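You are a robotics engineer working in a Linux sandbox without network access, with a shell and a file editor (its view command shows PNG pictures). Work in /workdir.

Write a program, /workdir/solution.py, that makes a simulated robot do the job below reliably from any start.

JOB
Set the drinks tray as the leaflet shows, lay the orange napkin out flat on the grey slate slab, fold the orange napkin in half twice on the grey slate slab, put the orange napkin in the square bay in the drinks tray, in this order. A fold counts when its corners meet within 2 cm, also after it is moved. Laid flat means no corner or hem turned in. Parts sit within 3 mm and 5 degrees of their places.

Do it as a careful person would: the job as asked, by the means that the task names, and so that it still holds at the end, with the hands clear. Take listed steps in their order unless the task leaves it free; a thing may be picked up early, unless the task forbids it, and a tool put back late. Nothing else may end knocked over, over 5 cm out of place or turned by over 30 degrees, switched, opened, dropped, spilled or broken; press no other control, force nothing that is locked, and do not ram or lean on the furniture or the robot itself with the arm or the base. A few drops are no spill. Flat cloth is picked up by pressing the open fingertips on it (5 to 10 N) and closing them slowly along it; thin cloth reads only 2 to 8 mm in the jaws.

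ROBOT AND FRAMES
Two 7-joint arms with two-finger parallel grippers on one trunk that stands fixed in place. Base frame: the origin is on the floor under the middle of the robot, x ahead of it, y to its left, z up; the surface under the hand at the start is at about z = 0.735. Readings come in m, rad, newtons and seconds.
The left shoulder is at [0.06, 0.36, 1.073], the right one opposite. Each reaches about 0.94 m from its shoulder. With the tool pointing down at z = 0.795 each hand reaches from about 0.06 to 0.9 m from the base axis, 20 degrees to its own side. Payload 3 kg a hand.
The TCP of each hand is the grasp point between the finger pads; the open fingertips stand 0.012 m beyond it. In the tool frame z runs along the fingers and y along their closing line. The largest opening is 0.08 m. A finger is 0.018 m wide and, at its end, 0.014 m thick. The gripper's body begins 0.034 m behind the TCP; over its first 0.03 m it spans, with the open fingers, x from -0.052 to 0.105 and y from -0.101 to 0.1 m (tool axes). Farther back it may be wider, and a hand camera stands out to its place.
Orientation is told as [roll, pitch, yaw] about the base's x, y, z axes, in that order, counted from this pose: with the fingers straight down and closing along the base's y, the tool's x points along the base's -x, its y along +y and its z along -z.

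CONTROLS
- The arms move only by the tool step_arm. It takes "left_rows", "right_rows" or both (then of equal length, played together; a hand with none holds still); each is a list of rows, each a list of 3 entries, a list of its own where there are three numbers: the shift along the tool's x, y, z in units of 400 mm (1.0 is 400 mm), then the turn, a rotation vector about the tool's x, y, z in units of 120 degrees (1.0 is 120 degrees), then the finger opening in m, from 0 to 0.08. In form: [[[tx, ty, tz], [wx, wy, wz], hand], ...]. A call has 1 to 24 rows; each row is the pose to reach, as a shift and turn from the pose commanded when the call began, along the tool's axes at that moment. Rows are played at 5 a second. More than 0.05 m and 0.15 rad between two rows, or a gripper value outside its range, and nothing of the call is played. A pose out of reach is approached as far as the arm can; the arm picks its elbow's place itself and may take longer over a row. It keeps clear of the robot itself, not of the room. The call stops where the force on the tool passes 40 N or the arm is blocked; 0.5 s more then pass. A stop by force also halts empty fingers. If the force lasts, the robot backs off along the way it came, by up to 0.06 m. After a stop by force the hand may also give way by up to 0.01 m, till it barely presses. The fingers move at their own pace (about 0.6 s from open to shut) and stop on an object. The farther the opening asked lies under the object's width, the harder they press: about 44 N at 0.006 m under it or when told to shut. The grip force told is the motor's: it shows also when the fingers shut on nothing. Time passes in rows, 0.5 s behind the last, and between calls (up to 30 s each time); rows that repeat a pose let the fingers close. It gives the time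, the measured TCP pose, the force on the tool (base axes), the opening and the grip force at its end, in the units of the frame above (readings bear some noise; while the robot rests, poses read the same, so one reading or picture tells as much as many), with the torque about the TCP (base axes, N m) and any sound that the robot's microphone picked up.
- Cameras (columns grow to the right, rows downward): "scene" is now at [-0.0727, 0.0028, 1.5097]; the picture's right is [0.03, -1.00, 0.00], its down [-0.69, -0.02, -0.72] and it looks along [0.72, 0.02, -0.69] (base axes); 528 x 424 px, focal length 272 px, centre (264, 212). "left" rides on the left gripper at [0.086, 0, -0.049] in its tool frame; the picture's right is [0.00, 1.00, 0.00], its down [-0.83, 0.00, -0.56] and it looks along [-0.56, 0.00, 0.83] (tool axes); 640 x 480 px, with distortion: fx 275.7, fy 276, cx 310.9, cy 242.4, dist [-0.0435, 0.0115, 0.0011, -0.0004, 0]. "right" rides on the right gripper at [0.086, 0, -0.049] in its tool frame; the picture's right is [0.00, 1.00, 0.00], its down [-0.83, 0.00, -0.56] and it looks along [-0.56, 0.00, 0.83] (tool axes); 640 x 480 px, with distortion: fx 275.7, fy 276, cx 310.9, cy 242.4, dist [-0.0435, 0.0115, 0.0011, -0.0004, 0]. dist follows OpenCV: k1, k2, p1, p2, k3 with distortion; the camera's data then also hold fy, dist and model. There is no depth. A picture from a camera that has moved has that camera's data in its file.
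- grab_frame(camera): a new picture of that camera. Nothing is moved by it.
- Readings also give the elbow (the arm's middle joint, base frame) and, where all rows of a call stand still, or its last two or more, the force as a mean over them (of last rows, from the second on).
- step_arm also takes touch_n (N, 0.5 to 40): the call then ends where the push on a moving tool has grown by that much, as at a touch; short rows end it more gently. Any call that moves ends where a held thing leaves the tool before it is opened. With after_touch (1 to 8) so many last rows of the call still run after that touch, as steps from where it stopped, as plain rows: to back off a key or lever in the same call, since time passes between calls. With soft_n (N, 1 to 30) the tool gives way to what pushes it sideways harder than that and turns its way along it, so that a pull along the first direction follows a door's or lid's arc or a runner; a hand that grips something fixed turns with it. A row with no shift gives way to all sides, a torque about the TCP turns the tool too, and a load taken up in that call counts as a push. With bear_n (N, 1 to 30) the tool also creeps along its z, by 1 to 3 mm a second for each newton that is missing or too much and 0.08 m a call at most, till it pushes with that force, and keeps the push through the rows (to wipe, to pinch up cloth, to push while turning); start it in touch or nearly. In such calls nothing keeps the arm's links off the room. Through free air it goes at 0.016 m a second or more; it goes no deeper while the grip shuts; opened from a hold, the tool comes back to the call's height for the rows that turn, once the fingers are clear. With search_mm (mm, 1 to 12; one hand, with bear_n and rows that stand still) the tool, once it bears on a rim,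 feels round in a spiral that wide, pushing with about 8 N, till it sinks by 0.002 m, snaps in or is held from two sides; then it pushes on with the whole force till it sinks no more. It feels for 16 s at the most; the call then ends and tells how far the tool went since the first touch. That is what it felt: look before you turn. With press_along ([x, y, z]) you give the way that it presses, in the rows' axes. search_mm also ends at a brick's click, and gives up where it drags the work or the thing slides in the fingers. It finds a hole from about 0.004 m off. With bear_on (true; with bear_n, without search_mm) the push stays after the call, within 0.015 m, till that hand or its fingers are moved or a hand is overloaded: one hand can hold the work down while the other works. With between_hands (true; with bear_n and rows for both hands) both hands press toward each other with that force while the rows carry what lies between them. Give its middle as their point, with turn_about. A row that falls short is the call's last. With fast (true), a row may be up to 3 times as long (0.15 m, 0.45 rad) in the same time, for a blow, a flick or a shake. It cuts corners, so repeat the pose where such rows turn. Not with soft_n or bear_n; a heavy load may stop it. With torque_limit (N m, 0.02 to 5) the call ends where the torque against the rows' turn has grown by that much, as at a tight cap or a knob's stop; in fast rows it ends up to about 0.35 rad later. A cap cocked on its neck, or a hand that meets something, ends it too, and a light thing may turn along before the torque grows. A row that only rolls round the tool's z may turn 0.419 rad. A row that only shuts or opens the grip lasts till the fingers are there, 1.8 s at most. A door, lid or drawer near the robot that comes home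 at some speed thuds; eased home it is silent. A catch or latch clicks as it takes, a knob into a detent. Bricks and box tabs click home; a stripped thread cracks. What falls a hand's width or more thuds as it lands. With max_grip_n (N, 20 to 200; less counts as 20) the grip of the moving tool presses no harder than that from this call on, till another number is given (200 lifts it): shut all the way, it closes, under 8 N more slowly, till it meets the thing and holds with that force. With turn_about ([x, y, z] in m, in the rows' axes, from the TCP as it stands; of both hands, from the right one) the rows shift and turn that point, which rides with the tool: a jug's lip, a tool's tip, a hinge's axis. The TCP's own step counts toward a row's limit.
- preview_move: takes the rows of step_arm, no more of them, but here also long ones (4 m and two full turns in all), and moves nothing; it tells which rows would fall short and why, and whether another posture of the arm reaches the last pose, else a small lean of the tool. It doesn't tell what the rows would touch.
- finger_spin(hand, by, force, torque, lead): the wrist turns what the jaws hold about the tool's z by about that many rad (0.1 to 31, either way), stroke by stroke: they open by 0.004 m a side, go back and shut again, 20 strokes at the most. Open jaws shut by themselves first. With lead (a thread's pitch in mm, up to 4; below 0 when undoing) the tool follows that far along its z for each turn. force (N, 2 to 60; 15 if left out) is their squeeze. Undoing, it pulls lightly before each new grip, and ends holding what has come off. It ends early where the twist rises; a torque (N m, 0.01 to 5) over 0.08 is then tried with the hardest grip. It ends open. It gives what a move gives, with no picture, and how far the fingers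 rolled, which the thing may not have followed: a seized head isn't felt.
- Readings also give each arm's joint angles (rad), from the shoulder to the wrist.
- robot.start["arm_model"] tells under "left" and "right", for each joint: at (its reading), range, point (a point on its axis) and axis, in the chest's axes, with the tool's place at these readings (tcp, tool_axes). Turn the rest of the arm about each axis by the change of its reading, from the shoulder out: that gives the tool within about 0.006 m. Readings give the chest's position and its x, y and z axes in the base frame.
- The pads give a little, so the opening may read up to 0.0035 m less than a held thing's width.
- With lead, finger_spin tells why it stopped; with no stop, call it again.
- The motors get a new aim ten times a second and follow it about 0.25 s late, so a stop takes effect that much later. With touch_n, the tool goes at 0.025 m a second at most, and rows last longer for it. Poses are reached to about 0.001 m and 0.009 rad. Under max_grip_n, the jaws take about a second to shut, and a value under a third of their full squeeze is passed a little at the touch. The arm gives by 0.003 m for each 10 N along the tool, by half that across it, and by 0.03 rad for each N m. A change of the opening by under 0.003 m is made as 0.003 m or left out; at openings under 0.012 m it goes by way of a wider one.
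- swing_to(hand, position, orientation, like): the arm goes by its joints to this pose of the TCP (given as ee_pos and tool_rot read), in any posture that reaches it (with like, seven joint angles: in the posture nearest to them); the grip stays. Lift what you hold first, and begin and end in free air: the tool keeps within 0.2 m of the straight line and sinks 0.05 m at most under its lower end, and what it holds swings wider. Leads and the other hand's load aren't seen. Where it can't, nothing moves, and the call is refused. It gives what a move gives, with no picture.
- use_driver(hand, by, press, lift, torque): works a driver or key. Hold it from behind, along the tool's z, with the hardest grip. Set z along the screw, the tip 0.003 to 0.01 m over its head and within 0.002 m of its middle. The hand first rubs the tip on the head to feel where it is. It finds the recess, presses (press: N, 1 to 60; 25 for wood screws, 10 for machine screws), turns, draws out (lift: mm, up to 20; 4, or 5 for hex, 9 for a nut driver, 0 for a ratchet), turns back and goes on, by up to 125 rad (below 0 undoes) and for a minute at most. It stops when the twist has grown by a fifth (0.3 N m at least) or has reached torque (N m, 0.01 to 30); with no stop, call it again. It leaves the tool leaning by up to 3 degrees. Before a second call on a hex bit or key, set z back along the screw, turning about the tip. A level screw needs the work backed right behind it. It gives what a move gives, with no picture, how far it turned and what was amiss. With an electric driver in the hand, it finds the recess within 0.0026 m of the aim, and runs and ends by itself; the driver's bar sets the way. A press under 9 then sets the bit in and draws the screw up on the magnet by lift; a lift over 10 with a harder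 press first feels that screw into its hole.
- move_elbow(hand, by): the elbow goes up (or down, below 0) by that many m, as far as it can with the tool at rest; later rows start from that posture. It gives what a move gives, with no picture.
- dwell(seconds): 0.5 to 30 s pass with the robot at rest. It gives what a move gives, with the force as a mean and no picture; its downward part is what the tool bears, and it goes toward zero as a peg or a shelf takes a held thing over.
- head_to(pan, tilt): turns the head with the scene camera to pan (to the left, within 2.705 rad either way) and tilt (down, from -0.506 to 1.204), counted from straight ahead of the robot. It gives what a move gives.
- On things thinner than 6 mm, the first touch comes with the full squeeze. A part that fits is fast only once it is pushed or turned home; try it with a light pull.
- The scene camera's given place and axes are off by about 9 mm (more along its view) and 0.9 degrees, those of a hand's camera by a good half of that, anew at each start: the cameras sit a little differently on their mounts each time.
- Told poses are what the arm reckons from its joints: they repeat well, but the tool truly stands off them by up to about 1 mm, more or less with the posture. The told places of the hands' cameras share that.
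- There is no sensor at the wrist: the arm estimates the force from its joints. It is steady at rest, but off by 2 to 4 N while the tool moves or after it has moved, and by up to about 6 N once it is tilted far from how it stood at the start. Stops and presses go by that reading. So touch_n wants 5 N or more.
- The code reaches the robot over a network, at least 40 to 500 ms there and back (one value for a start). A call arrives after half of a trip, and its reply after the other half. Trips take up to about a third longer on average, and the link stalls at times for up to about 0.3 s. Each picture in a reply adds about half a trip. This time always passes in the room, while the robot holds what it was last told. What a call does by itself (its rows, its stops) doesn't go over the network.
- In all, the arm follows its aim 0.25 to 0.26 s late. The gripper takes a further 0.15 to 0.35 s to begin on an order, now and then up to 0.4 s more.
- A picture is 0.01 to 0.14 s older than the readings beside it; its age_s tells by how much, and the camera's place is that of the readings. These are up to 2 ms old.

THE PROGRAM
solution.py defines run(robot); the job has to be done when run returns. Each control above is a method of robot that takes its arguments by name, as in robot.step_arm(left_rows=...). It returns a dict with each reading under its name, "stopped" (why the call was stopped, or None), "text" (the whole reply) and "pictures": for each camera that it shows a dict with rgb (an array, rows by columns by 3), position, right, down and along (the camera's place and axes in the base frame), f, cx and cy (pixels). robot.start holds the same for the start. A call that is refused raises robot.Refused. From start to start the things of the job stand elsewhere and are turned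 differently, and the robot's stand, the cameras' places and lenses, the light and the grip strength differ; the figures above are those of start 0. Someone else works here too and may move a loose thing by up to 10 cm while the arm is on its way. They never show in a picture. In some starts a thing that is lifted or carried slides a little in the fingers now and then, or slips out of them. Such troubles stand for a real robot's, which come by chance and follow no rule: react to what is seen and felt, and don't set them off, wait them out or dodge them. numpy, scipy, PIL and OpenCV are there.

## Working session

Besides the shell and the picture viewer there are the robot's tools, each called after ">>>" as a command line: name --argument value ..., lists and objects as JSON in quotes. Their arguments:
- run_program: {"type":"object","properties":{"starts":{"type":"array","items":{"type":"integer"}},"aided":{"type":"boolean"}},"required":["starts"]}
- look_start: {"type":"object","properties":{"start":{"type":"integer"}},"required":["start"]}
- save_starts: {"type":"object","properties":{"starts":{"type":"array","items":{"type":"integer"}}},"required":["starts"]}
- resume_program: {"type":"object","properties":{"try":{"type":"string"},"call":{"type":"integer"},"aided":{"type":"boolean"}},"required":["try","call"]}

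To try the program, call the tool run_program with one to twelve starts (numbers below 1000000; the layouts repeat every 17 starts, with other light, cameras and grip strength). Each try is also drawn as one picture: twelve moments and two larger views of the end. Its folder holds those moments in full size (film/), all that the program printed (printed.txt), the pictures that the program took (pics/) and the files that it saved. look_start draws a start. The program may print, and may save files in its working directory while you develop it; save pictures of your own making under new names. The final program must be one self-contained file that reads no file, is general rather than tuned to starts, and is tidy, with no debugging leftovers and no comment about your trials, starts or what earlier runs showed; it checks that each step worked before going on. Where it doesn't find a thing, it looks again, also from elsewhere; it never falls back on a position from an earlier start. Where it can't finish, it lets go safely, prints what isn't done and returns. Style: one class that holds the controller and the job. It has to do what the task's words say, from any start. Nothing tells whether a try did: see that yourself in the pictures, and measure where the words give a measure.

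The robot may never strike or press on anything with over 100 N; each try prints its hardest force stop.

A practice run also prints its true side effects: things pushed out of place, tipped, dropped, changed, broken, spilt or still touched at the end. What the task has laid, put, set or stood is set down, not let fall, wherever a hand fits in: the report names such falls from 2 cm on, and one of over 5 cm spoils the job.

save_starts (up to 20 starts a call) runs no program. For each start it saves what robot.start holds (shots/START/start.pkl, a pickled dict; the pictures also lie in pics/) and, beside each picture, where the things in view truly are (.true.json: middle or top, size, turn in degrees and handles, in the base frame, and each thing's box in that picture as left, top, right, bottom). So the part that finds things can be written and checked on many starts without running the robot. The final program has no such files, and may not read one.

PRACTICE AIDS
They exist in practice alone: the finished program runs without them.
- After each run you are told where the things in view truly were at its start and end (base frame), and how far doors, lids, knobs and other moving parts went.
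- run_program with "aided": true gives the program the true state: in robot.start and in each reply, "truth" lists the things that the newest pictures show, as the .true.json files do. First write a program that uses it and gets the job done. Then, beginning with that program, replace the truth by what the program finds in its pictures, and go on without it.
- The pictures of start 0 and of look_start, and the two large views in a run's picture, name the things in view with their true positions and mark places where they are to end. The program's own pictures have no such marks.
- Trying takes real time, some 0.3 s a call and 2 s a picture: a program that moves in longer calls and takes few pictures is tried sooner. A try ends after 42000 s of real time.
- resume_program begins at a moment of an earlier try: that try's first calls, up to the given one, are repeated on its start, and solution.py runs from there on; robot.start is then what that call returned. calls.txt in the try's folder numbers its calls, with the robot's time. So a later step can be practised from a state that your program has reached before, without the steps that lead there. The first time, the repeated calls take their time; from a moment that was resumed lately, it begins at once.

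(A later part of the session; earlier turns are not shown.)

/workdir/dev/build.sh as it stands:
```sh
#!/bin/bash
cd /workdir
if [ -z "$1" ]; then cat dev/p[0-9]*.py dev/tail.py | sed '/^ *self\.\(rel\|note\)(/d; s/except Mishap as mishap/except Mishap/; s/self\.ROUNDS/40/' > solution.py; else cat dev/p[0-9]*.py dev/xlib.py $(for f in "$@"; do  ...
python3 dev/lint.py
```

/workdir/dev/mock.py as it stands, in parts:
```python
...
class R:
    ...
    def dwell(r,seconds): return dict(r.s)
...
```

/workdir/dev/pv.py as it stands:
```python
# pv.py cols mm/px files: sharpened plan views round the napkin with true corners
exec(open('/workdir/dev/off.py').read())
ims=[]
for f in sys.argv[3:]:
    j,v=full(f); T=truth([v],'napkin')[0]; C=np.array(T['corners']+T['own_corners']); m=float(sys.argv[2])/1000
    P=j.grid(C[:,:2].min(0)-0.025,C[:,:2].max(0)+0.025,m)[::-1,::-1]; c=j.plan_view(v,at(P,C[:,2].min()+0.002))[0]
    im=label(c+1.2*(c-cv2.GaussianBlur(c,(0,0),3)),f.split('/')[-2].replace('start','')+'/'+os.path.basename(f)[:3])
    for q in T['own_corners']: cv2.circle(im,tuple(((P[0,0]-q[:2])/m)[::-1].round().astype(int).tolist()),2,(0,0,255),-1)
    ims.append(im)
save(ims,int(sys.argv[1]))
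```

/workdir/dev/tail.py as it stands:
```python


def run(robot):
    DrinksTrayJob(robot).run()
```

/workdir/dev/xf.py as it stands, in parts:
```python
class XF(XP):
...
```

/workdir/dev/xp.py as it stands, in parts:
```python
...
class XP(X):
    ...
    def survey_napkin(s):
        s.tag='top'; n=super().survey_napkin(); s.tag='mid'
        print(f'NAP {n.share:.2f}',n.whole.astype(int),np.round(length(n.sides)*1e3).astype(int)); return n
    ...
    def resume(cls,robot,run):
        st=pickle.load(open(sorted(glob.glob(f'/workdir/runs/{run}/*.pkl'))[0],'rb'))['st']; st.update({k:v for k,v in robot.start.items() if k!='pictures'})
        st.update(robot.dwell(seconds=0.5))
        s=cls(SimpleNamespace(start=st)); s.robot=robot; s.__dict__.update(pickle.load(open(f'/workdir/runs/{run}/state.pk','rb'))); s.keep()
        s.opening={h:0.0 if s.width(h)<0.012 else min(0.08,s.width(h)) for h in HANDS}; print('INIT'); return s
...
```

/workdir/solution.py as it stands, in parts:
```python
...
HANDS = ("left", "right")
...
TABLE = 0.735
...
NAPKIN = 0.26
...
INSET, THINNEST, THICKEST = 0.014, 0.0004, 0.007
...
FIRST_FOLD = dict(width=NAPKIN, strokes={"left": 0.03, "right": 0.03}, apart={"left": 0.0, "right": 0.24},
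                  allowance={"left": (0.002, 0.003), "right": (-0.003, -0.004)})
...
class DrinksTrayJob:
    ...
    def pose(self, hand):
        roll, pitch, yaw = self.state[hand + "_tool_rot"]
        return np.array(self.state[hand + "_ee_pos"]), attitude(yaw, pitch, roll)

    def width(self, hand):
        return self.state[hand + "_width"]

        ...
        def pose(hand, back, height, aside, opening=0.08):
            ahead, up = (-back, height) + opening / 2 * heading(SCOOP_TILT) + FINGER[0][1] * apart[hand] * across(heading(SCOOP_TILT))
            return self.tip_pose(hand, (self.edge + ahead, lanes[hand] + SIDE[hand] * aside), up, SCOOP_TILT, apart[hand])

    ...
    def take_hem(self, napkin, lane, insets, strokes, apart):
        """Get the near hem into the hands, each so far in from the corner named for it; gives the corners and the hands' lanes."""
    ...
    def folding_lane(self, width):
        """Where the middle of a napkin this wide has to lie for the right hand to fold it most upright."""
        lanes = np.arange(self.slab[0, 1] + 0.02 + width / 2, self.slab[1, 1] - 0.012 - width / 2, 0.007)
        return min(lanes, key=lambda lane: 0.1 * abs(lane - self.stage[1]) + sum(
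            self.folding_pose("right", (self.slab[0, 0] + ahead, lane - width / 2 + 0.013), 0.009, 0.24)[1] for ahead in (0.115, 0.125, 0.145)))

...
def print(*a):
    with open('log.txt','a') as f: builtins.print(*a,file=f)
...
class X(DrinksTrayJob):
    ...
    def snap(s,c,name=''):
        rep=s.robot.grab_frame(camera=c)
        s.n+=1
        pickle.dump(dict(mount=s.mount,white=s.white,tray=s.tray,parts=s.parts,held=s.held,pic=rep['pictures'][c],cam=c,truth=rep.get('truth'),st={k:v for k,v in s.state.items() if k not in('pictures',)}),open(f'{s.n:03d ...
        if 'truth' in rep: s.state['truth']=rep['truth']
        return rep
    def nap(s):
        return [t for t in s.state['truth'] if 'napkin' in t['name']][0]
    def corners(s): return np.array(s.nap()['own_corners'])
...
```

View /workdir/v/a.png

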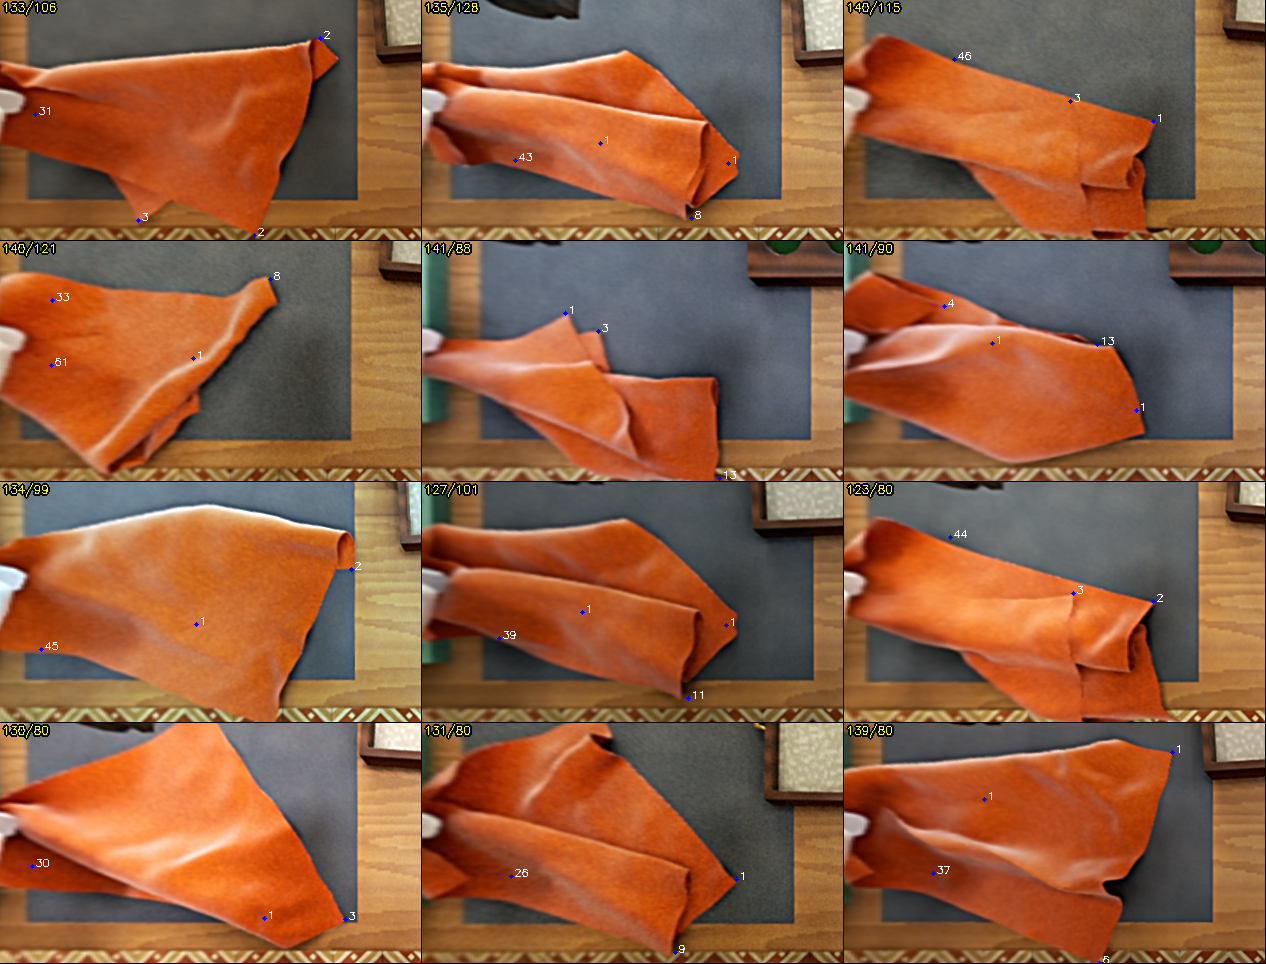

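```bash
cd /workdir; sed -n '/DO fold 87/,/MISHAP/p' runs/043_start138/log.txt | grep -v "SWING\|stopped in row\|^C " | cut -c1-190; sed -n '/DO fold 87/,/MISHAP the napkin.s corners/p' runs/043_start134/log.txt | grep -v "SWING\|stopped in row\|^C " | cut -c1-190;  python3 dev/pv.py 3 0.8 runs/043_start138/0{87,88,93}*.pkl runs/043_start134/0{88,92,97}*.pkl
```

```text
DO fold 87 604.4
DO draw_hem 87 604.4
SHOT 88 top 620.9 open 0.94 top 0.742 [[750, 131, 1], [503, 122, -14], [490, 382, -4], [754, 388, 1]] sides [257. 248. 261. 264.]
NAP 0.92 [1 1 1 1] [235 254 240 256]
NOTE [0.4948 0.4935] 0.5114999999999988
SHOT 89 study 664.0 open 0.87 top 0.761 [[704, 116, 1], [509, 156, -16], [513, 397, 26], [741, 372, 1]] sides [259. 200. 245. 231.]
REL shut left 2.1 [[32, 16, 15]]
REL shut right 6.7 [[-13, -12, -23]]
SHOT 90 mid 669.6 open 0.47 top 0.854 [[636, 113, 1], [547, 157, 81], [564, 403, 113], [676, 367, 1]] sides [257. 128. 249. 162.]
SHOT 91 mid 669.6 open 0.47 top 0.854 [[636, 113, 1], [547, 157, 81], [563, 403, 112], [676, 367, 1]] sides [257. 128. 248. 162.]
REL apex left 2.1 [[36, 11, 12]]
REL apex right 6.5 [[-14, -4, -22]]
SHOT 92 study 674.5 open 0.41 top 0.763 [[636, 114, 1], [624, 164, 2], [667, 389, 18], [676, 366, 1]] sides [255.  51. 230.  30.]
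REL down left 2.1 [[23, 18, 9], [1, 29, -8]]
REL down right 6.5 [[30, 20, -1], [-17, 2, -11]]
SHOT 93 top 719.4 open 0.49 top 0.754 [[650, 116, 1], [652, 163, 2], [685, 398, 1], [676, 367, 1]] sides [252.  47. 237.  32.]
NAP 0.51 [1 0 0 1] [116 251 132 270]
NOTE [-0.0139 -0.0086  0.0021] 0.0185 [np.float64(0.0481), np.float64(0.0099)]
MISHAP the napkin's corners do not meet ['f', 'fold', 'check_folded'] 719.4
DO fold 87 552.9
DO draw_hem 87 552.9
SHOT 88 top 569.3 open 0.96 top 0.744 [[754, 174, 1], [494, 163, 9], [493, 427, -7], [753, 435, 1]] sides [261. 260. 264. 260.]
NAP 0.94 [1 1 1 1] [239 260 236 257]
NOTE [0.4935 0.4923] 0.511999999999999
SHOT 89 study 614.5 open 0.93 top 0.756 [[726, 182, 1], [483, 201, -32], [491, 445, 11], [745, 445, 1]] sides [264. 246. 248. 254.]
REL shut left 2.3 [[34, -12, 16]]
REL shut right 0.0 [[-15, -44, -19]]
MISHAP the napkin is not in the right hand ['scoop', 'check_pinches'] 614.5
SHOT 90 top 646.1 open 0.9 top 0.742 [[726, 182, 1], [493, 196, -36], [495, 453, -22], [745, 445, 1]] sides [264. 236. 257. 251.]
NAP 0.88 [1 1 1 1] [213 260 230 255]
DO draw_hem 90 646.1
SHOT 91 top 662.0 open 0.97 top 0.744 [[813, 166, 1], [554, 163, 9], [556, 424, 7], [816, 429, 1]] sides [263. 259. 261. 260.]
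NAP 1.03 [1 1 1 1] [260 261 262 264]
DO draw_hem 91 662.0
SHOT 92 top 678.2 open 0.95 top 0.743 [[747, 172, 1], [487, 166, 1], [493, 428, -17], [748, 434, 1]] sides [262. 260. 263. 256.]
NAP 0.92 [1 1 1 1] [227 258 234 261]
NOTE [0.4881 0.4877] 0.511999999999999
SHOT 93 study 723.1 open 0.93 top 0.752 [[743, 172, 1], [500, 177, 17], [507, 435, -1], [748, 434, 1]] sides [262. 244. 259. 241.]
REL shut left 2.0 [[23, -6, -3]]
REL shut right 1.6 [[0, -1, 14]]
SHOT 94 mid 728.8 open 0.57 top 0.848 [[687, 181, 1], [558, 176, 113], [560, 436, 98], [686, 442, 1]] sides [261. 171. 260. 159.]
SHOT 95 mid 728.8 open 0.57 top 0.848 [[687, 181, 1], [558, 176, 113], [559, 436, 98], [686, 442, 1]] sides [261. 171. 260. 160.]
REL apex left 2.0 [[25, 0, -2]]
REL apex right 1.6 [[0, 0, 14]]
SHOT 96 study 734.0 open 0.5 top 0.759 [[679, 182, 1], [652, 185, 23], [654, 455, 7], [698, 443, 1]] sides [262.  35. 270.  46.]
REL down left 2.0 [[24, -3, -3], [12, 41, -9]]
REL down right 1.6 [[8, 27, -7], [0, 0, 14]]
SHOT 97 top 777.2 open 0.5 top 0.756 [[681, 183, 1], [690, 192, 4], [680, 452, 12], [698, 443, 1]] sides [261.  13. 260.  23.]
NAP 0.54 [1 0 0 1] [130 250 137 270]
NOTE [-0.     -0.0097  0.0066] 0.0107 [np.float64(0.0137), np.float64(0.0252)]
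MISHAP the napkin's corners do not meet ['f', 'fold', 'check_folded'] 777.2
```

View /workdir/v/a.png

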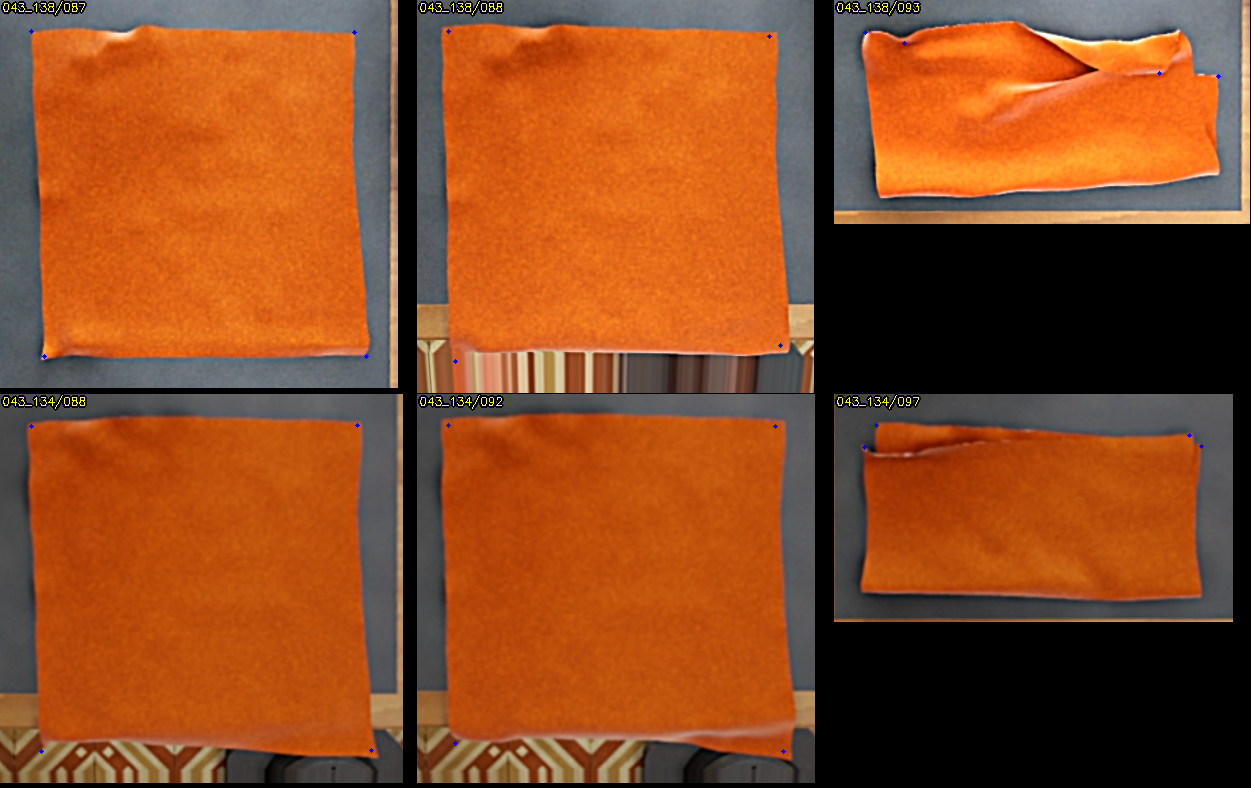

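```bash
cd /workdir; for s in 138 134; do grep -n "grab_frame" runs/043_start$s/calls.txt | sed -n '87,89p' | cut -c1-100; done; grep -n "grab_frame" runs/041_start121/calls.txt | sed -n '87,89p' | cut -c1-100; cat dev/x15.py | head -30
```

```text
298:298 604.5 s grab_frame
305:305 621.0 s grab_frame
322:322 664.1 s grab_frame
285:285 553.0 s grab_frame
292:292 569.5 s grab_frame
309:309 614.6 s grab_frame
298:298 649.3 s grab_frame
305:305 666.9 s grab_frame
322:322 712.5 s grab_frame
def trials(s):
    s.make_room_for('left')
    offs=iter([-3,-3,-6,0,-3,-6,0,-9,-3,3,-6,0,-9,3])
    for k,f in [(1,0.05),(1,0.95),(1,0.35),(1,0.65),(3,0.25),(3,0.5),(3,0.75),(2,0.3),(2,0.55),(2,0.8),(0,0.2),(0,0.45),(0,0.7)]:
        n=s.survey_napkin(); off=next(offs)
        try:
            p=n.points[k]+f*n.sides[k]; yaw=bearing(n.sides[k])
            ax=s.footing('left',p,s.either_way('left',p,yaw)); s.hover('left',p,ax)
            m=s.see_napkin(s.look('left')); i=length(m.outline-p).argmin(); q=m.outline[i]
            s.pinch('left',q+off*0.001*across(heading(yaw)),ax)
            s.rel('t',['left'])
        except Mishap as e: print('MISHAP',e)
        print('TRIAL',k,f,off,round(s.width('left')*1e3,1),np.round(s.state['left_tool_rot'],2))
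        s.release(['left'])
@guarded
def run(robot):
    t=robot.dwell(seconds=0.5)['time_s']
    if abs(t-470)<3:
        d=pickle.load(open('/workdir/runs/035_start64/078pglass.pkl','rb')); pickle.dump({k:d.get(k) for k in('mount','white','tray','parts')},open('/workdir/runs/035_start64/state.pk','wb')) if 0 else 0
        st=d['st']; st.update(robot.dwell(seconds=0.5)); s=XF(SimpleNamespace(start=st)); s.robot=robot; s.__dict__.update({k:d[k] for k in('mount','white','tray','parts')})
        for _ in range(4):
            s.survey()
            if not s.open_goals() or s.seat_part(s.open_goals()[0]): break
    elif abs(t-767)<3:
        s=XF.resume(robot,'035_start63'); s.park('right'); s.park('left'); s.find_slab=lambda v:None; s.serve_napkin()
    else:
        trials(XF.resume(robot,'019_start3'))
    print('END')
```

```bash
cd /workdir; cat > dev/x21.py <<'E'
class XT(XF):
    tr=False
    def scoop(s,*a):
        s.tr=True
        try: super().scoop(*a)
        finally: s.tr=False
    def play(s,paths,**o):
        h=next(iter(paths))
        if not s.tr or paths[h][-1][0][2]>TABLE+0.07: return super().play(paths,**o)
        p=paths[h]; k=5 if len(p)>12 else 3
        for i in range(0,len(p),k):
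            super().play({h:p[i:i+k]},**o); s.snap(h,'tr'); q,a=s.pose(h)
            low=q+0.012*a[:,2]+s.width(h)/2*a[:,1]*(-1 if a[2,1]>0 else 1)
            try: print('TR',s.n,h[0],'w%d'%(1e3*s.width(h)),'low',np.round((low-(s.edge,0,TABLE))*1e3).astype(int),np.round((s.corners()-(s.edge,0,TABLE))*1e3).astype(int).tolist(),round(1e3*(s.nap()['top_z']-TABLE)))
            except Exception: print('TR',s.n,'-')
@guarded
def run(robot):
    t=robot.dwell(seconds=0.5)['time_s']
    s=XT.resume(robot,'043_start138' if t>590 else '043_start134'); s.steps_done=2
    try: s.take_hem(s.survey_napkin(),s.folding_lane(NAPKIN),{h:(h,INSET) for h in HANDS},FIRST_FOLD['strokes'],FIRST_FOLD['apart'])
    except Mishap as e: print('MIS',e)
    print('END')
E
dev/build.sh xp.py xf.py x21.py; sed -i 's/^OVERHANGS, SCOOP_TILT = .*/OVERHANGS, SCOOP_TILT = (0.02,), 0.65/' solution.py
```

```text
UNUSED {'run'}
```

>>> resume_program --try "043_start138" --call 298 --aided true

```text
start 138: the program ran to its end; ended at 689 s after 84 calls; force stops 0; side effects: orange napkin is still touched; picture: runs/044_start138/film.png
truly, at the start (base frame, m): walnut drinks tray middle [0.768, -0.121, 0.746], turned 89.0 degrees; walnut wine decanter middle [0.834, -0.383, 0.799], turned -37.0 degrees; amber glass stopper middle [0.655, -0.351, 0.753], turned 99.0 degrees; green liqueur glass middle [0.524, -0.009, 0.762], turned -158.0 degrees; green liqueur glass middle [0.607, -0.051, 0.762], turned -98.0 degrees; green liqueur glass middle [0.612, -0.175, 0.762], turned 101.0 degrees; green liqueur glass middle [0.569, 0.068, 0.762], turned -89.0 degrees; green liqueur glass middle [0.612, -0.257, 0.762], turned -163.0 degrees; green liqueur glass middle [0.525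, -0.321, 0.762], turned -138.0 degrees; yellow olive pot middle [0.654, -0.425, 0.759], turned -81.0 degrees; yellow pot lid middle [0.567, -0.409, 0.75], turned -79.0 degrees; orange napkin middle [0.711, 0.222, 0.752], its own corners [[0.747, 0.256, 0.736], [0.753, 0.17, 0.764], [0.749, 0.187, 0.766], [0.68, 0.33, 0.736]], 30% lying open; grey slate slab top [0.72, 0.263, 0.735], turned 0.0 degrees; square bay in the drinks tray top [0.766, -0.216, 0.743], turned 89.0 degrees; wooden stopper ring middle [0.738, -0.392, 0.743], turned -90.0 degrees; green roof middle [0.645, 0.547, 0.759], turned -90.0 degrees
truly, at the end (base frame, m): walnut drinks tray middle [0.768, -0.121, 0.746], turned 89.0 degrees; walnut wine decanter middle [0.723, -0.086, 0.807], turned -13.0 degrees; amber glass stopper middle [0.723, -0.085, 0.875], turned 88.0 degrees; green liqueur glass middle [0.835, -0.017, 0.77], turned -172.0 degrees; green liqueur glass middle [0.771, 0.041, 0.77], turned -90.0 degrees; green liqueur glass middle [0.707, -0.015, 0.77], turned 90.0 degrees; green liqueur glass middle [0.835, 0.04, 0.77], turned -74.0 degrees; green liqueur glass middle [0.707, 0.043, 0.77], turned 114.0 degrees; green liqueur glass middle [0.771, -0.015, 0.77], turned -116.0 degrees; yellow pot lid middle [0.819, -0.086, 0.799], turned -56.0 degrees; orange napkin middle [0.606, 0.276, 0.734], its own corners [[0.712, 0.131, 0.736], [0.512, 0.172, 0.688], [0.489, 0.409, 0.741], [0.752, 0.389, 0.736]], 89% lying open; grey slate slab top [0.72, 0.263, 0.735], turned 0.0 degrees; green roof middle [0.645, 0.547, 0.759], turned -90.0 degrees; brass acorn cap middle [0.785, 0.465, 0.747], turned -90.0 degrees; brass acorn cap middle [0.785, 0.515, 0.747], turned -90.0 degrees;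 small round cheese middle [0.58, 0.692, 0.756], turned 120.0 degrees
```

```bash
cd /workdir; grep "^TR" runs/044_start138/log.txt | cut -c1-260 | head -60; cat dev/x21.py
```

```text
TR 3 l w80 low [-46 418  60] [[236, 127, 1], [-8, 125, -17], [-17, 386, -1], [247, 383, 1]] 7
TR 4 l w80 low [-45 417  -6] [[236, 127, 1], [-8, 125, -17], [-17, 386, -1], [247, 383, 1]] 7
TR 5 l w80 low [-45 418 -27] [[236, 127, 1], [-8, 125, -17], [-17, 386, -1], [247, 383, 1]] 7
TR 6 r w80 low [-46  90  62] [[236, 127, 1], [-8, 125, -17], [-17, 386, -1], [247, 383, 1]] 7
TR 7 r w80 low [-46  90  -4] [[236, 127, 1], [-8, 125, -17], [-17, 386, -1], [247, 383, 1]] 7
TR 8 r w80 low [-46  91 -25] [[236, 127, 1], [-8, 125, -17], [-17, 386, -1], [247, 383, 1]] 7
TR 9 l w80 low [-45 370 -27] [[236, 127, 1], [-8, 125, -17], [-17, 386, -1], [247, 383, 1]] 7
TR 10 l w80 low [-45 338 -27] [[236, 127, 1], [-8, 125, -17], [-17, 386, -1], [247, 383, 1]] 7
TR 11 l w80 low [-18 338 -27] [[236, 127, 1], [-8, 125, -17], [-17, 386, -1], [247, 383, 1]] 7
TR 12 l w80 low [ -2 339 -22] [[236, 127, 1], [-8, 125, -17], [-17, 385, 3], [247, 383, 1]] 7
TR 13 l w80 low [ -2 338   4] [[236, 127, 1], [-8, 127, -18], [-14, 380, 18], [247, 383, 1]] 20
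TR 14 l w60 low [  0 338   6] [[236, 127, 1], [-8, 127, -18], [-12, 380, 22], [247, 383, 1]] 22
TR 15 l w40 low [ -1 339   7] [[236, 127, 1], [-8, 127, -18], [-11, 380, 23], [247, 383, 1]] 23
TR 16 l w20 low [ -1 338   6] [[236, 127, 1], [-8, 127, -18], [-12, 379, 23], [247, 383, 1]] 23
TR 17 l w8 low [ -1 338   5] [[235, 127, 1], [-7, 130, -20], [-18, 378, 19], [245, 385, 1]] 19
TR 18 l w8 low [ -3 348   5] [[226, 128, 1], [-7, 142, -26], [-18, 388, 18], [244, 386, 1]] 18
TR 19 l w8 low [ -2 364   5] [[211, 129, 1], [-5, 163, -39], [-17, 405, 16], [246, 386, 1]] 18
TR 20 l w2 low [ -1 367   6] [[206, 131, 1], [-1, 170, -43], [-20, 408, 8], [243, 388, 1]] 18
TR 21 l w2 low [ -3 368   5] [[205, 132, 1], [-2, 171, -44], [-22, 409, 7], [242, 390, 1]] 17
TR 22 l w2 low [ -3 368   4] [[205, 132, 1], [-1, 171, -44], [-22, 409, 6], [242, 390, 1]] 16
TR 23 r w80 low [-46 150 -26] [[204, 132, 1], [-1, 171, -44], [-22, 409, 6], [241, 390, 1]] 16
TR 24 r w80 low [-46 170 -25] [[204, 132, 1], [-2, 171, -44], [-22, 409, 6], [241, 390, 1]] 16
TR 25 r w80 low [-20 170 -25] [[204, 132, 1], [-1, 171, -44], [-22, 409, 6], [241, 390, 1]] 16
TR 26 r w80 low [ -4 170 -20] [[204, 132, 1], [10, 172, -39], [-22, 409, 6], [241, 390, 1]] 16
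TR 27 r w80 low [ -3 170   6] [[204, 132, 1], [-2, 171, -29], [-22, 409, 6], [241, 390, 1]] 20
TR 28 r w60 low [ -2 170   8] [[204, 132, 1], [-2, 169, -30], [-22, 409, 6], [241, 390, 1]] 20
TR 29 r w40 low [ -1 170   8] [[204, 132, 1], [-2, 168, -29], [-22, 409, 6], [241, 390, 1]] 19
TR 30 r w20 low [ -2 170   8] [[204, 132, 1], [-2, 168, -31], [-22, 409, 6], [241, 390, 1]] 19
TR 31 r w8 low [ -4 170   6] [[201, 131, 1], [-2, 168, -32], [-22, 409, 6], [241, 389, 1]] 16
TR 32 r w8 low [ -3 160   6] [[201, 131, 1], [4, 170, -37], [-22, 409, 6], [241, 389, 1]] 16
TR 33 r w8 low [ -3 146   8] [[201, 131, 1], [-1, 172, -47], [-22, 409, 6], [241, 389, 1]] 16
TR 34 r w0 low [ -2 140   7] [[201, 131, 1], [1, 172, -47], [-22, 409, 6], [241, 389, 1]] 16
TR 35 r w0 low [ -3 140   6] [[201, 131, 1], [1, 172, -47], [-22, 409, 6], [241, 389, 1]] 16
TR 36 r w0 low [ -4 140   6] [[201, 131, 1], [1, 172, -47], [-22, 409, 6], [241, 389, 1]] 16
class XT(XF):
    tr=False
    def scoop(s,*a):
        s.tr=True
        try: super().scoop(*a)
        finally: s.tr=False
    def play(s,paths,**o):
        h=next(iter(paths))
        if not s.tr or paths[h][-1][0][2]>TABLE+0.07: return super().play(paths,**o)
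        p=paths[h]; k=5 if len(p)>12 else 3
        for i in range(0,len(p),k):
            super().play({h:p[i:i+k]},**o); s.snap(h,'tr'); q,a=s.pose(h)
            low=q+0.012*a[:,2]+s.width(h)/2*a[:,1]*(-1 if a[2,1]>0 else 1)
            try: print('TR',s.n,h[0],'w%d'%(1e3*s.width(h)),'low',np.round((low-(s.edge,0,TABLE))*1e3).astype(int),np.round((s.corners()-(s.edge,0,TABLE))*1e3).astype(int).tolist(),round(1e3*(s.nap()['top_z']-TABLE)))
            except Exception: print('TR',s.n,'-')
@guarded
def run(robot):
    t=robot.dwell(seconds=0.5)['time_s']
    s=XT.resume(robot,'043_start138' if t>590 else '043_start134'); s.steps_done=2
    try: s.take_hem(s.survey_napkin(),s.folding_lane(NAPKIN),{h:(h,INSET) for h in HANDS},FIRST_FOLD['strokes'],FIRST_FOLD['apart'])
    except Mishap as e: print('MIS',e)
    print('END')
```

```bash
cd /workdir; cat dev/p9_fold.py
```

```text
    # ------------------------------------------- folding and stowing the napkin

    @staticmethod
    def tip_pose(hand, spot, height, tilt, apart=0.0, turn=0.0):
        """The pose with the fingertips here, the jaws closing fore and aft, and the fingers tilted to point ahead."""
        axes = rotation(turn * UP) @ rotation([0.0, -tilt, 0.0]) @ attitude(ABREAST[hand], -apart)
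        return at(spot, TABLE + height) - FINGER[0][0] * axes[:, 2], axes

    def folding_pose(self, hand, spot, height, apart, turn=0.0):
        """The pose as upright and as near to this height as the reach and the room allow, and its tilt."""
        tilts = np.arange(0.0, 0.9, 0.02)
        positions, axes = map(np.array, zip(*(self.tip_pose(hand, spot, height + 0.015 * tilt, tilt, apart, turn) for tilt in tilts)))
        positions[:, 2] = np.maximum(positions[:, 2], TABLE + 0.006 - (axes[:, 2] @ HAND_CORNERS.T).min(axis=1))
        room = self.clearance(hand, positions, axes, 0.02, self.obstacles())
        best = np.argmax(5 * np.minimum(room, 0.005) + np.minimum(self.spare_reach(hand, positions, axes), 0.003))
        return self.within_reach(hand, positions[best], axes[best]), tilts[best]

    def slide_out(self, napkin, lane, overhang):
        """Draw the near hem out over the table's edge; gives its two corners."""
        self.draw_hem(napkin, 3, np.array([self.edge - overhang, lane]))
        depths, napkin = length(napkin.sides[[0, 2]]), self.survey_napkin()
        ends = napkin.outline[napkin.outline[:, 0] < self.edge + 0.045, 1]
        hems = napkin.points[[1, 2], 0] - depths
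        self.note((hems, self.edge))
        if len(ends) < 4 or np.abs(hems - self.edge + overhang).max() > 0.012:
            raise Mishap("the napkin's hem does not lie along the table's edge")
        hems = (hems + self.edge - overhang) / 2
        return {"right": np.array([hems[0], ends.min() + 0.002]), "left": np.array([hems[1], ends.max() - 0.003])}

    def scoop(self, lanes, strokes, apart):
        """Raise a finger of each hand under the overhanging hem, stroke that out to the side and close on it, which takes all layers."""
        def pose(hand, back, height, aside, opening=0.08):
            ahead, up = (-back, height) + opening / 2 * heading(SCOOP_TILT) + FINGER[0][1] * apart[hand] * across(heading(SCOOP_TILT))
            return self.tip_pose(hand, (self.edge + ahead, lanes[hand] + SIDE[hand] * aside), up, SCOOP_TILT, apart[hand])

        self.make_room_for(next(iter(lanes)))
        for hand in lanes:
            position, axes = pose(hand, 0.05, 0.13, 0.05)
            upright = position + 0.06 * UP, attitude(ABREAST[hand])
            if not self.swing_arm(hand, *upright, EDGE_POSTURES[hand][0]):
                self.travel(hand, *upright)
                self.swing_arm(hand, *upright, EDGE_POSTURES[hand][0])
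            self.swing_arm(hand, position, axes, EDGE_POSTURES[hand][1])
            self.through(hand, [pose(hand, 0.045, height, 0.05) for height in (0.06, -0.027)], 0.08, 0.025)
        for hand in lanes:
            inside = -strokes[hand]
            for stops, step in ((((0.045, -0.027),), 0.02), (((0.002, -0.027), (0.002, -0.027), (0.002, 0.004)), 0.006)):
                self.through(hand, [pose(hand, *stop, inside) for stop in stops], step=step)
                self.check_arrival(hand, pose(hand, *stops[-1], inside)[0])
            closing = [(*pose(hand, 0.002, 0.005, inside, w), max(w - 0.004, 0.008)) for w in np.linspace(0.08, 0.008, 19)]
            stroking = [(*pose(hand, 0.002, 0.005, aside, 0.008), 0.008) for aside in np.arange(inside, 0.001, 0.005)]
            self.play({hand: closing}, max_grip_n=20)
            self.play({hand: stroking + [(*pose(hand, 0.002, 0.005, 0.0, w), 0.0) for w in (0.008, 0.004, 0.0)]})
            self.play({hand: [(*pose(hand, 0.002, 0.005, 0.0, 0.0), 0.0)]})
            self.pinching.add(hand)
        self.rel('shut')
        self.check_pinches()
        if max(self.width(hand) for hand in lanes) > THICKEST:
            raise Mishap("the hem stands crosswise in the jaws")

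    def take_hem(self, napkin, lane, insets, strokes, apart):
        """Get the near hem into the hands, each so far in from the corner named for it; gives the corners and the hands' lanes."""
        depth = length(napkin.sides[0])
        for overhang in OVERHANGS:
            try:
                corners = self.slide_out(napkin, lane, overhang)
                lanes = {hand: corners[side][1] - SIDE[side] * inset for hand, (side, inset) in insets.items()}
                self.scoop(lanes, strokes, apart)
                return corners, lanes
            except Mishap as mishap:
                self.note(mishap)
                self.release(insets)
                self.draw_hem(self.survey_napkin(), 1, np.array([self.slab[0, 0] + 0.015 + depth, lane]))
                napkin = self.survey_napkin()
                if abs(length(napkin.sides[[0, 2]]) - depth).max() > 0.012:
                    break
        raise Mishap("the hands do not get hold of the napkin's hem")

    def far_corner(self, hand, point):
        """The corner near this point where the far hem of the lying half meets its side."""
        napkin = self.see_napkin(self.look(hand), TABLE + 0.004)
        ahead, out = ((napkin.outline - point) * (1, SIDE[hand])).T if napkin else np.zeros((2, 0))
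        side = out[(np.abs(ahead + 0.04) < 0.018) & (np.abs(out) < 0.045)]
        end = ahead[(np.abs(out - np.median(side) + 0.035) < 0.025) & (np.abs(ahead) < 0.045)] if len(side) else []
        if len(end) < 5:
            raise Mishap("the napkin has not followed the hands")
        return point + (np.median(end), SIDE[hand] * np.median(side))

    def folding_lane(self, width):
        """Where the middle of a napkin this wide has to lie for the right hand to fold it most upright."""
        lanes = np.arange(self.slab[0, 1] + 0.02 + width / 2, self.slab[1, 1] - 0.012 - width / 2, 0.007)
        return min(lanes, key=lambda lane: 0.1 * abs(lane - self.stage[1]) + sum(
            self.folding_pose("right", (self.slab[0, 0] + ahead, lane - width / 2 + 0.013), 0.009, 0.24)[1] for ahead in (0.115, 0.125, 0.145)))

    def fold(self, napkin, width, strokes, apart, allowance):
        """Take the near corners over to the far ones."""
        lane = self.folding_lane(width)
        corners, lanes = self.take_hem(napkin, lane, {hand: (hand, INSET) for hand in HANDS}, strokes, apart)
        spare = {hand: self.edge - corners[hand][0] + 0.006 for hand in HANDS}

        def go(spots, stops, step, turn=0.0):
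            routes = {hand: [self.folding_pose(hand, spot + ahead * heading(turn), height, apart[hand], turn)[0] for ahead, height in stops]
                      for hand, spot in spots.items()}
            self.together(routes, step)

        far, shift = self.slab[0, 0] + 0.008 + NAPKIN / 2, lane - width / 2 - corners["right"][1]
        spots = {hand: np.array([far - NAPKIN + spare[hand], lanes[hand] + shift]) for hand in HANDS}
        go(spots, ((0.055, 0.025), (0.0, 0.025), (0.04, 0.072), (0.108, 0.1)), 0.012)
        self.check_pinches()
        goals = {hand: self.far_corner(hand, np.array([far, corners[hand][1] + shift])) for hand in HANDS}
        self.rel('apex', [])
        line = unit(goals["left"] - goals["right"])
        spots = {hand: goals[hand] - SIDE[hand] * INSET * line + spare[hand] * across(line) + allowance[hand] for hand in HANDS}
        go(spots, ((-0.062, 0.08), (-0.026, 0.048), (-0.008, 0.026), (0.0, 0.009)), 0.008, bearing(-across(line)))
        self.rel('down')
        self.play({hand: [(*self.pose(hand), 0.02)] * 3 for hand in HANDS})
        self.pinching.clear()
        go(spots, ((0.01, 0.01), (0.02, 0.01), (0.03, 0.01), (0.02, 0.06)), 0.008, bearing(-across(line)))
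        layers = 0.003 + 0.0025 * NAPKIN / width
        self.stroke((goals["left"] + goals["right"]) / 2, HEMS[1], ((-0.045, 0.016), (-0.022, 0.014), *[(-0.005, layers)] * 2, (0.0, 0.04)), 0.07)
        return self.check_folded(self.survey_napkin(), width, (2,) if width < NAPKIN else (1, 2))

    def check_folded(self, napkin, width, corners=()):
        """A layer that sticks out or is turned in shows in the outline's size or shape."""
        excess = length(napkin.sides[:3]) - (NAPKIN / 2, width, NAPKIN / 2)
        frame = napkin.points.astype(np.float32)
        bulge = max(abs(cv2.pointPolygonTest(frame, point.tolist(), True)) for point in napkin.outline)
        self.note((excess, round(bulge, 4), [round(self.stagger(napkin, k), 4) for k in corners]))
        if excess.max() > 0.017 or excess.min() < -0.02 or bulge > 0.016 or any(self.stagger(napkin, k) > 0.0195 for k in corners):
            raise Mishap("the napkin's corners do not meet")
        return napkin

    def turn_napkin(self, napkin, turn, goal):
        """Press on the folded napkin's middle, turn it, and slide it to lie square at the goal."""
        place = np.array([goal[0], self.stage[1]])
        for _ in range(4):
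            middle, askew = napkin.points.mean(axis=0), bearing(across(napkin.sides[3] - napkin.sides[1]) + napkin.sides[0] - napkin.sides[2])
            if not turn and abs(askew) < 0.15 and length(middle - goal) < 0.02:
                return napkin
            self.drag(middle, place, askew + np.pi / 2 * (length(napkin.sides[0]) > 0.2), turn - askew, 0.08)
            napkin, place, turn = self.survey_napkin(), goal, 0.0
        raise Mishap("the napkin does not follow the fingers")

    def find_bay(self, hand):
        """The middle of the bay, for which the tray is looked for anew if it has been moved."""
        if not self.tray_stays(self.look_down(hand, self.on_tray(BAY_MIDDLE)), 0.7):
            self.find_tray(hand)
        return self.on_tray(BAY_MIDDLE)

    def stow(self, napkin):
        """Take the folded napkin by its four hems, near the corners, and lay it in the bay."""
        hand = "left" if self.on_tray(BAY_MIDDLE)[1] > self.tray[1] else "right"
        bay, turn = self.find_bay(hand), wrap(self.tray[2] + np.pi / 2, np.pi)
        lane = min(self.stage[1], self.shoulder[hand][1] + 0.655)
        napkin = self.turn_napkin(napkin, np.pi, np.array([self.slab[0, 0] + 0.09, lane]))
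        corners, lanes = self.take_hem(napkin, lane, {hand: ("right", 0.045)}, {hand: 0.0}, {hand: 0.0})
        lane = lanes[hand]
        middle = bay + (lane - (corners["left"][1] + corners["right"][1]) / 2) * across(heading(turn))

        def over_bay(ahead, height, tilt=SCOOP_TILT):
            return self.within_reach(hand, *self.tip_pose(hand, middle + ahead * heading(turn), height, tilt, 0.0, turn))

        for route, step in (([self.tip_pose(hand, (self.edge + 0.06, lane), 0.14, SCOOP_TILT)], 0.012),
                            ([self.tip_pose(hand, (self.edge + 0.07, middle[1]), 0.15, SCOOP_TILT), over_bay(0.05, 0.155), over_bay(0.075, 0.14)], 0.02),
                            ([over_bay(0.04, 0.112), over_bay(-0.005, 0.075), over_bay(-0.046, 0.027, 0.5)], 0.01)):
            self.through(hand, route, step=step)
            self.rel('stow', ['scene', hand])
            self.check_pinches()
            self.check_arrival(hand, route[-1][0])
        self.fingers(hand, [0.02] * 3)
        self.pinching.clear()
        self.through(hand, [over_bay(-0.086, 0.067, 0.5)], step=0.008)
        napkin = self.see_round(hand, self.find_bay(hand))
        if not napkin or not self.in_bay(self.check_folded(napkin, NAPKIN / 2).outline, -0.004).all():
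            raise Mishap("the napkin does not lie within the bay")

    # ------------------------------------------------------------------ the job

    def serve_napkin(self):
        """Spread, fold and stow the napkin, beginning anew if a step spoils it."""
        self.find_slab(self.view_from_above(np.array([0.69, self.tray[1] + 0.37])))
        for _ in range(5):
            try:
                folded, self.steps_done = self.steps_done > 1, 1
                napkin = self.spread_napkin(folded)
                self.steps_done = 2
                napkin = self.fold(napkin, **FIRST_FOLD)
                napkin = self.turn_napkin(napkin, np.pi / 2, np.array([self.slab[0, 0] + 0.15, self.folding_lane(NAPKIN / 2)]))
                napkin = self.fold(napkin, **SECOND_FOLD)
                self.steps_done = 3
                self.stow(napkin)
                return
            except Mishap as mishap:
                self.note(mishap)
                self.put_down()
        raise Unfinished("the napkin does not stay folded")

    def free_hands(self):
        """Lower what the hands hold till it touches, let go of it and bring them clear."""
        if self.pinching:
            self.put_down()
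        for hand in HANDS:
            if self.held[hand]:
                part = self.carried(hand)
                for spot in self.halfway_spots(part, 0.04)[:1]:
                    self.bring(hand, self.pose(hand)[0] + spot - part.foot + 0.04 * UP, self.pose(hand)[1])
                self.move(hand, at(self.pose(hand)[0], TABLE), step=0.005, touch_n=6)
                self.let_go(hand, self.carried(hand))
        for hand in sorted(HANDS, key=lambda hand: -self.pose(hand)[0][0]):
            self.park(hand)

    def run(self):
        try:
            self.set_tray()
            self.serve_napkin()
        except (Unfinished, self.robot.Refused) as trouble:
            print(f"Not done: {', '.join(STEPS[self.steps_done:])} ({trouble})")
        finally:
            with contextlib.suppress(self.robot.Refused):
                self.free_hands()
```

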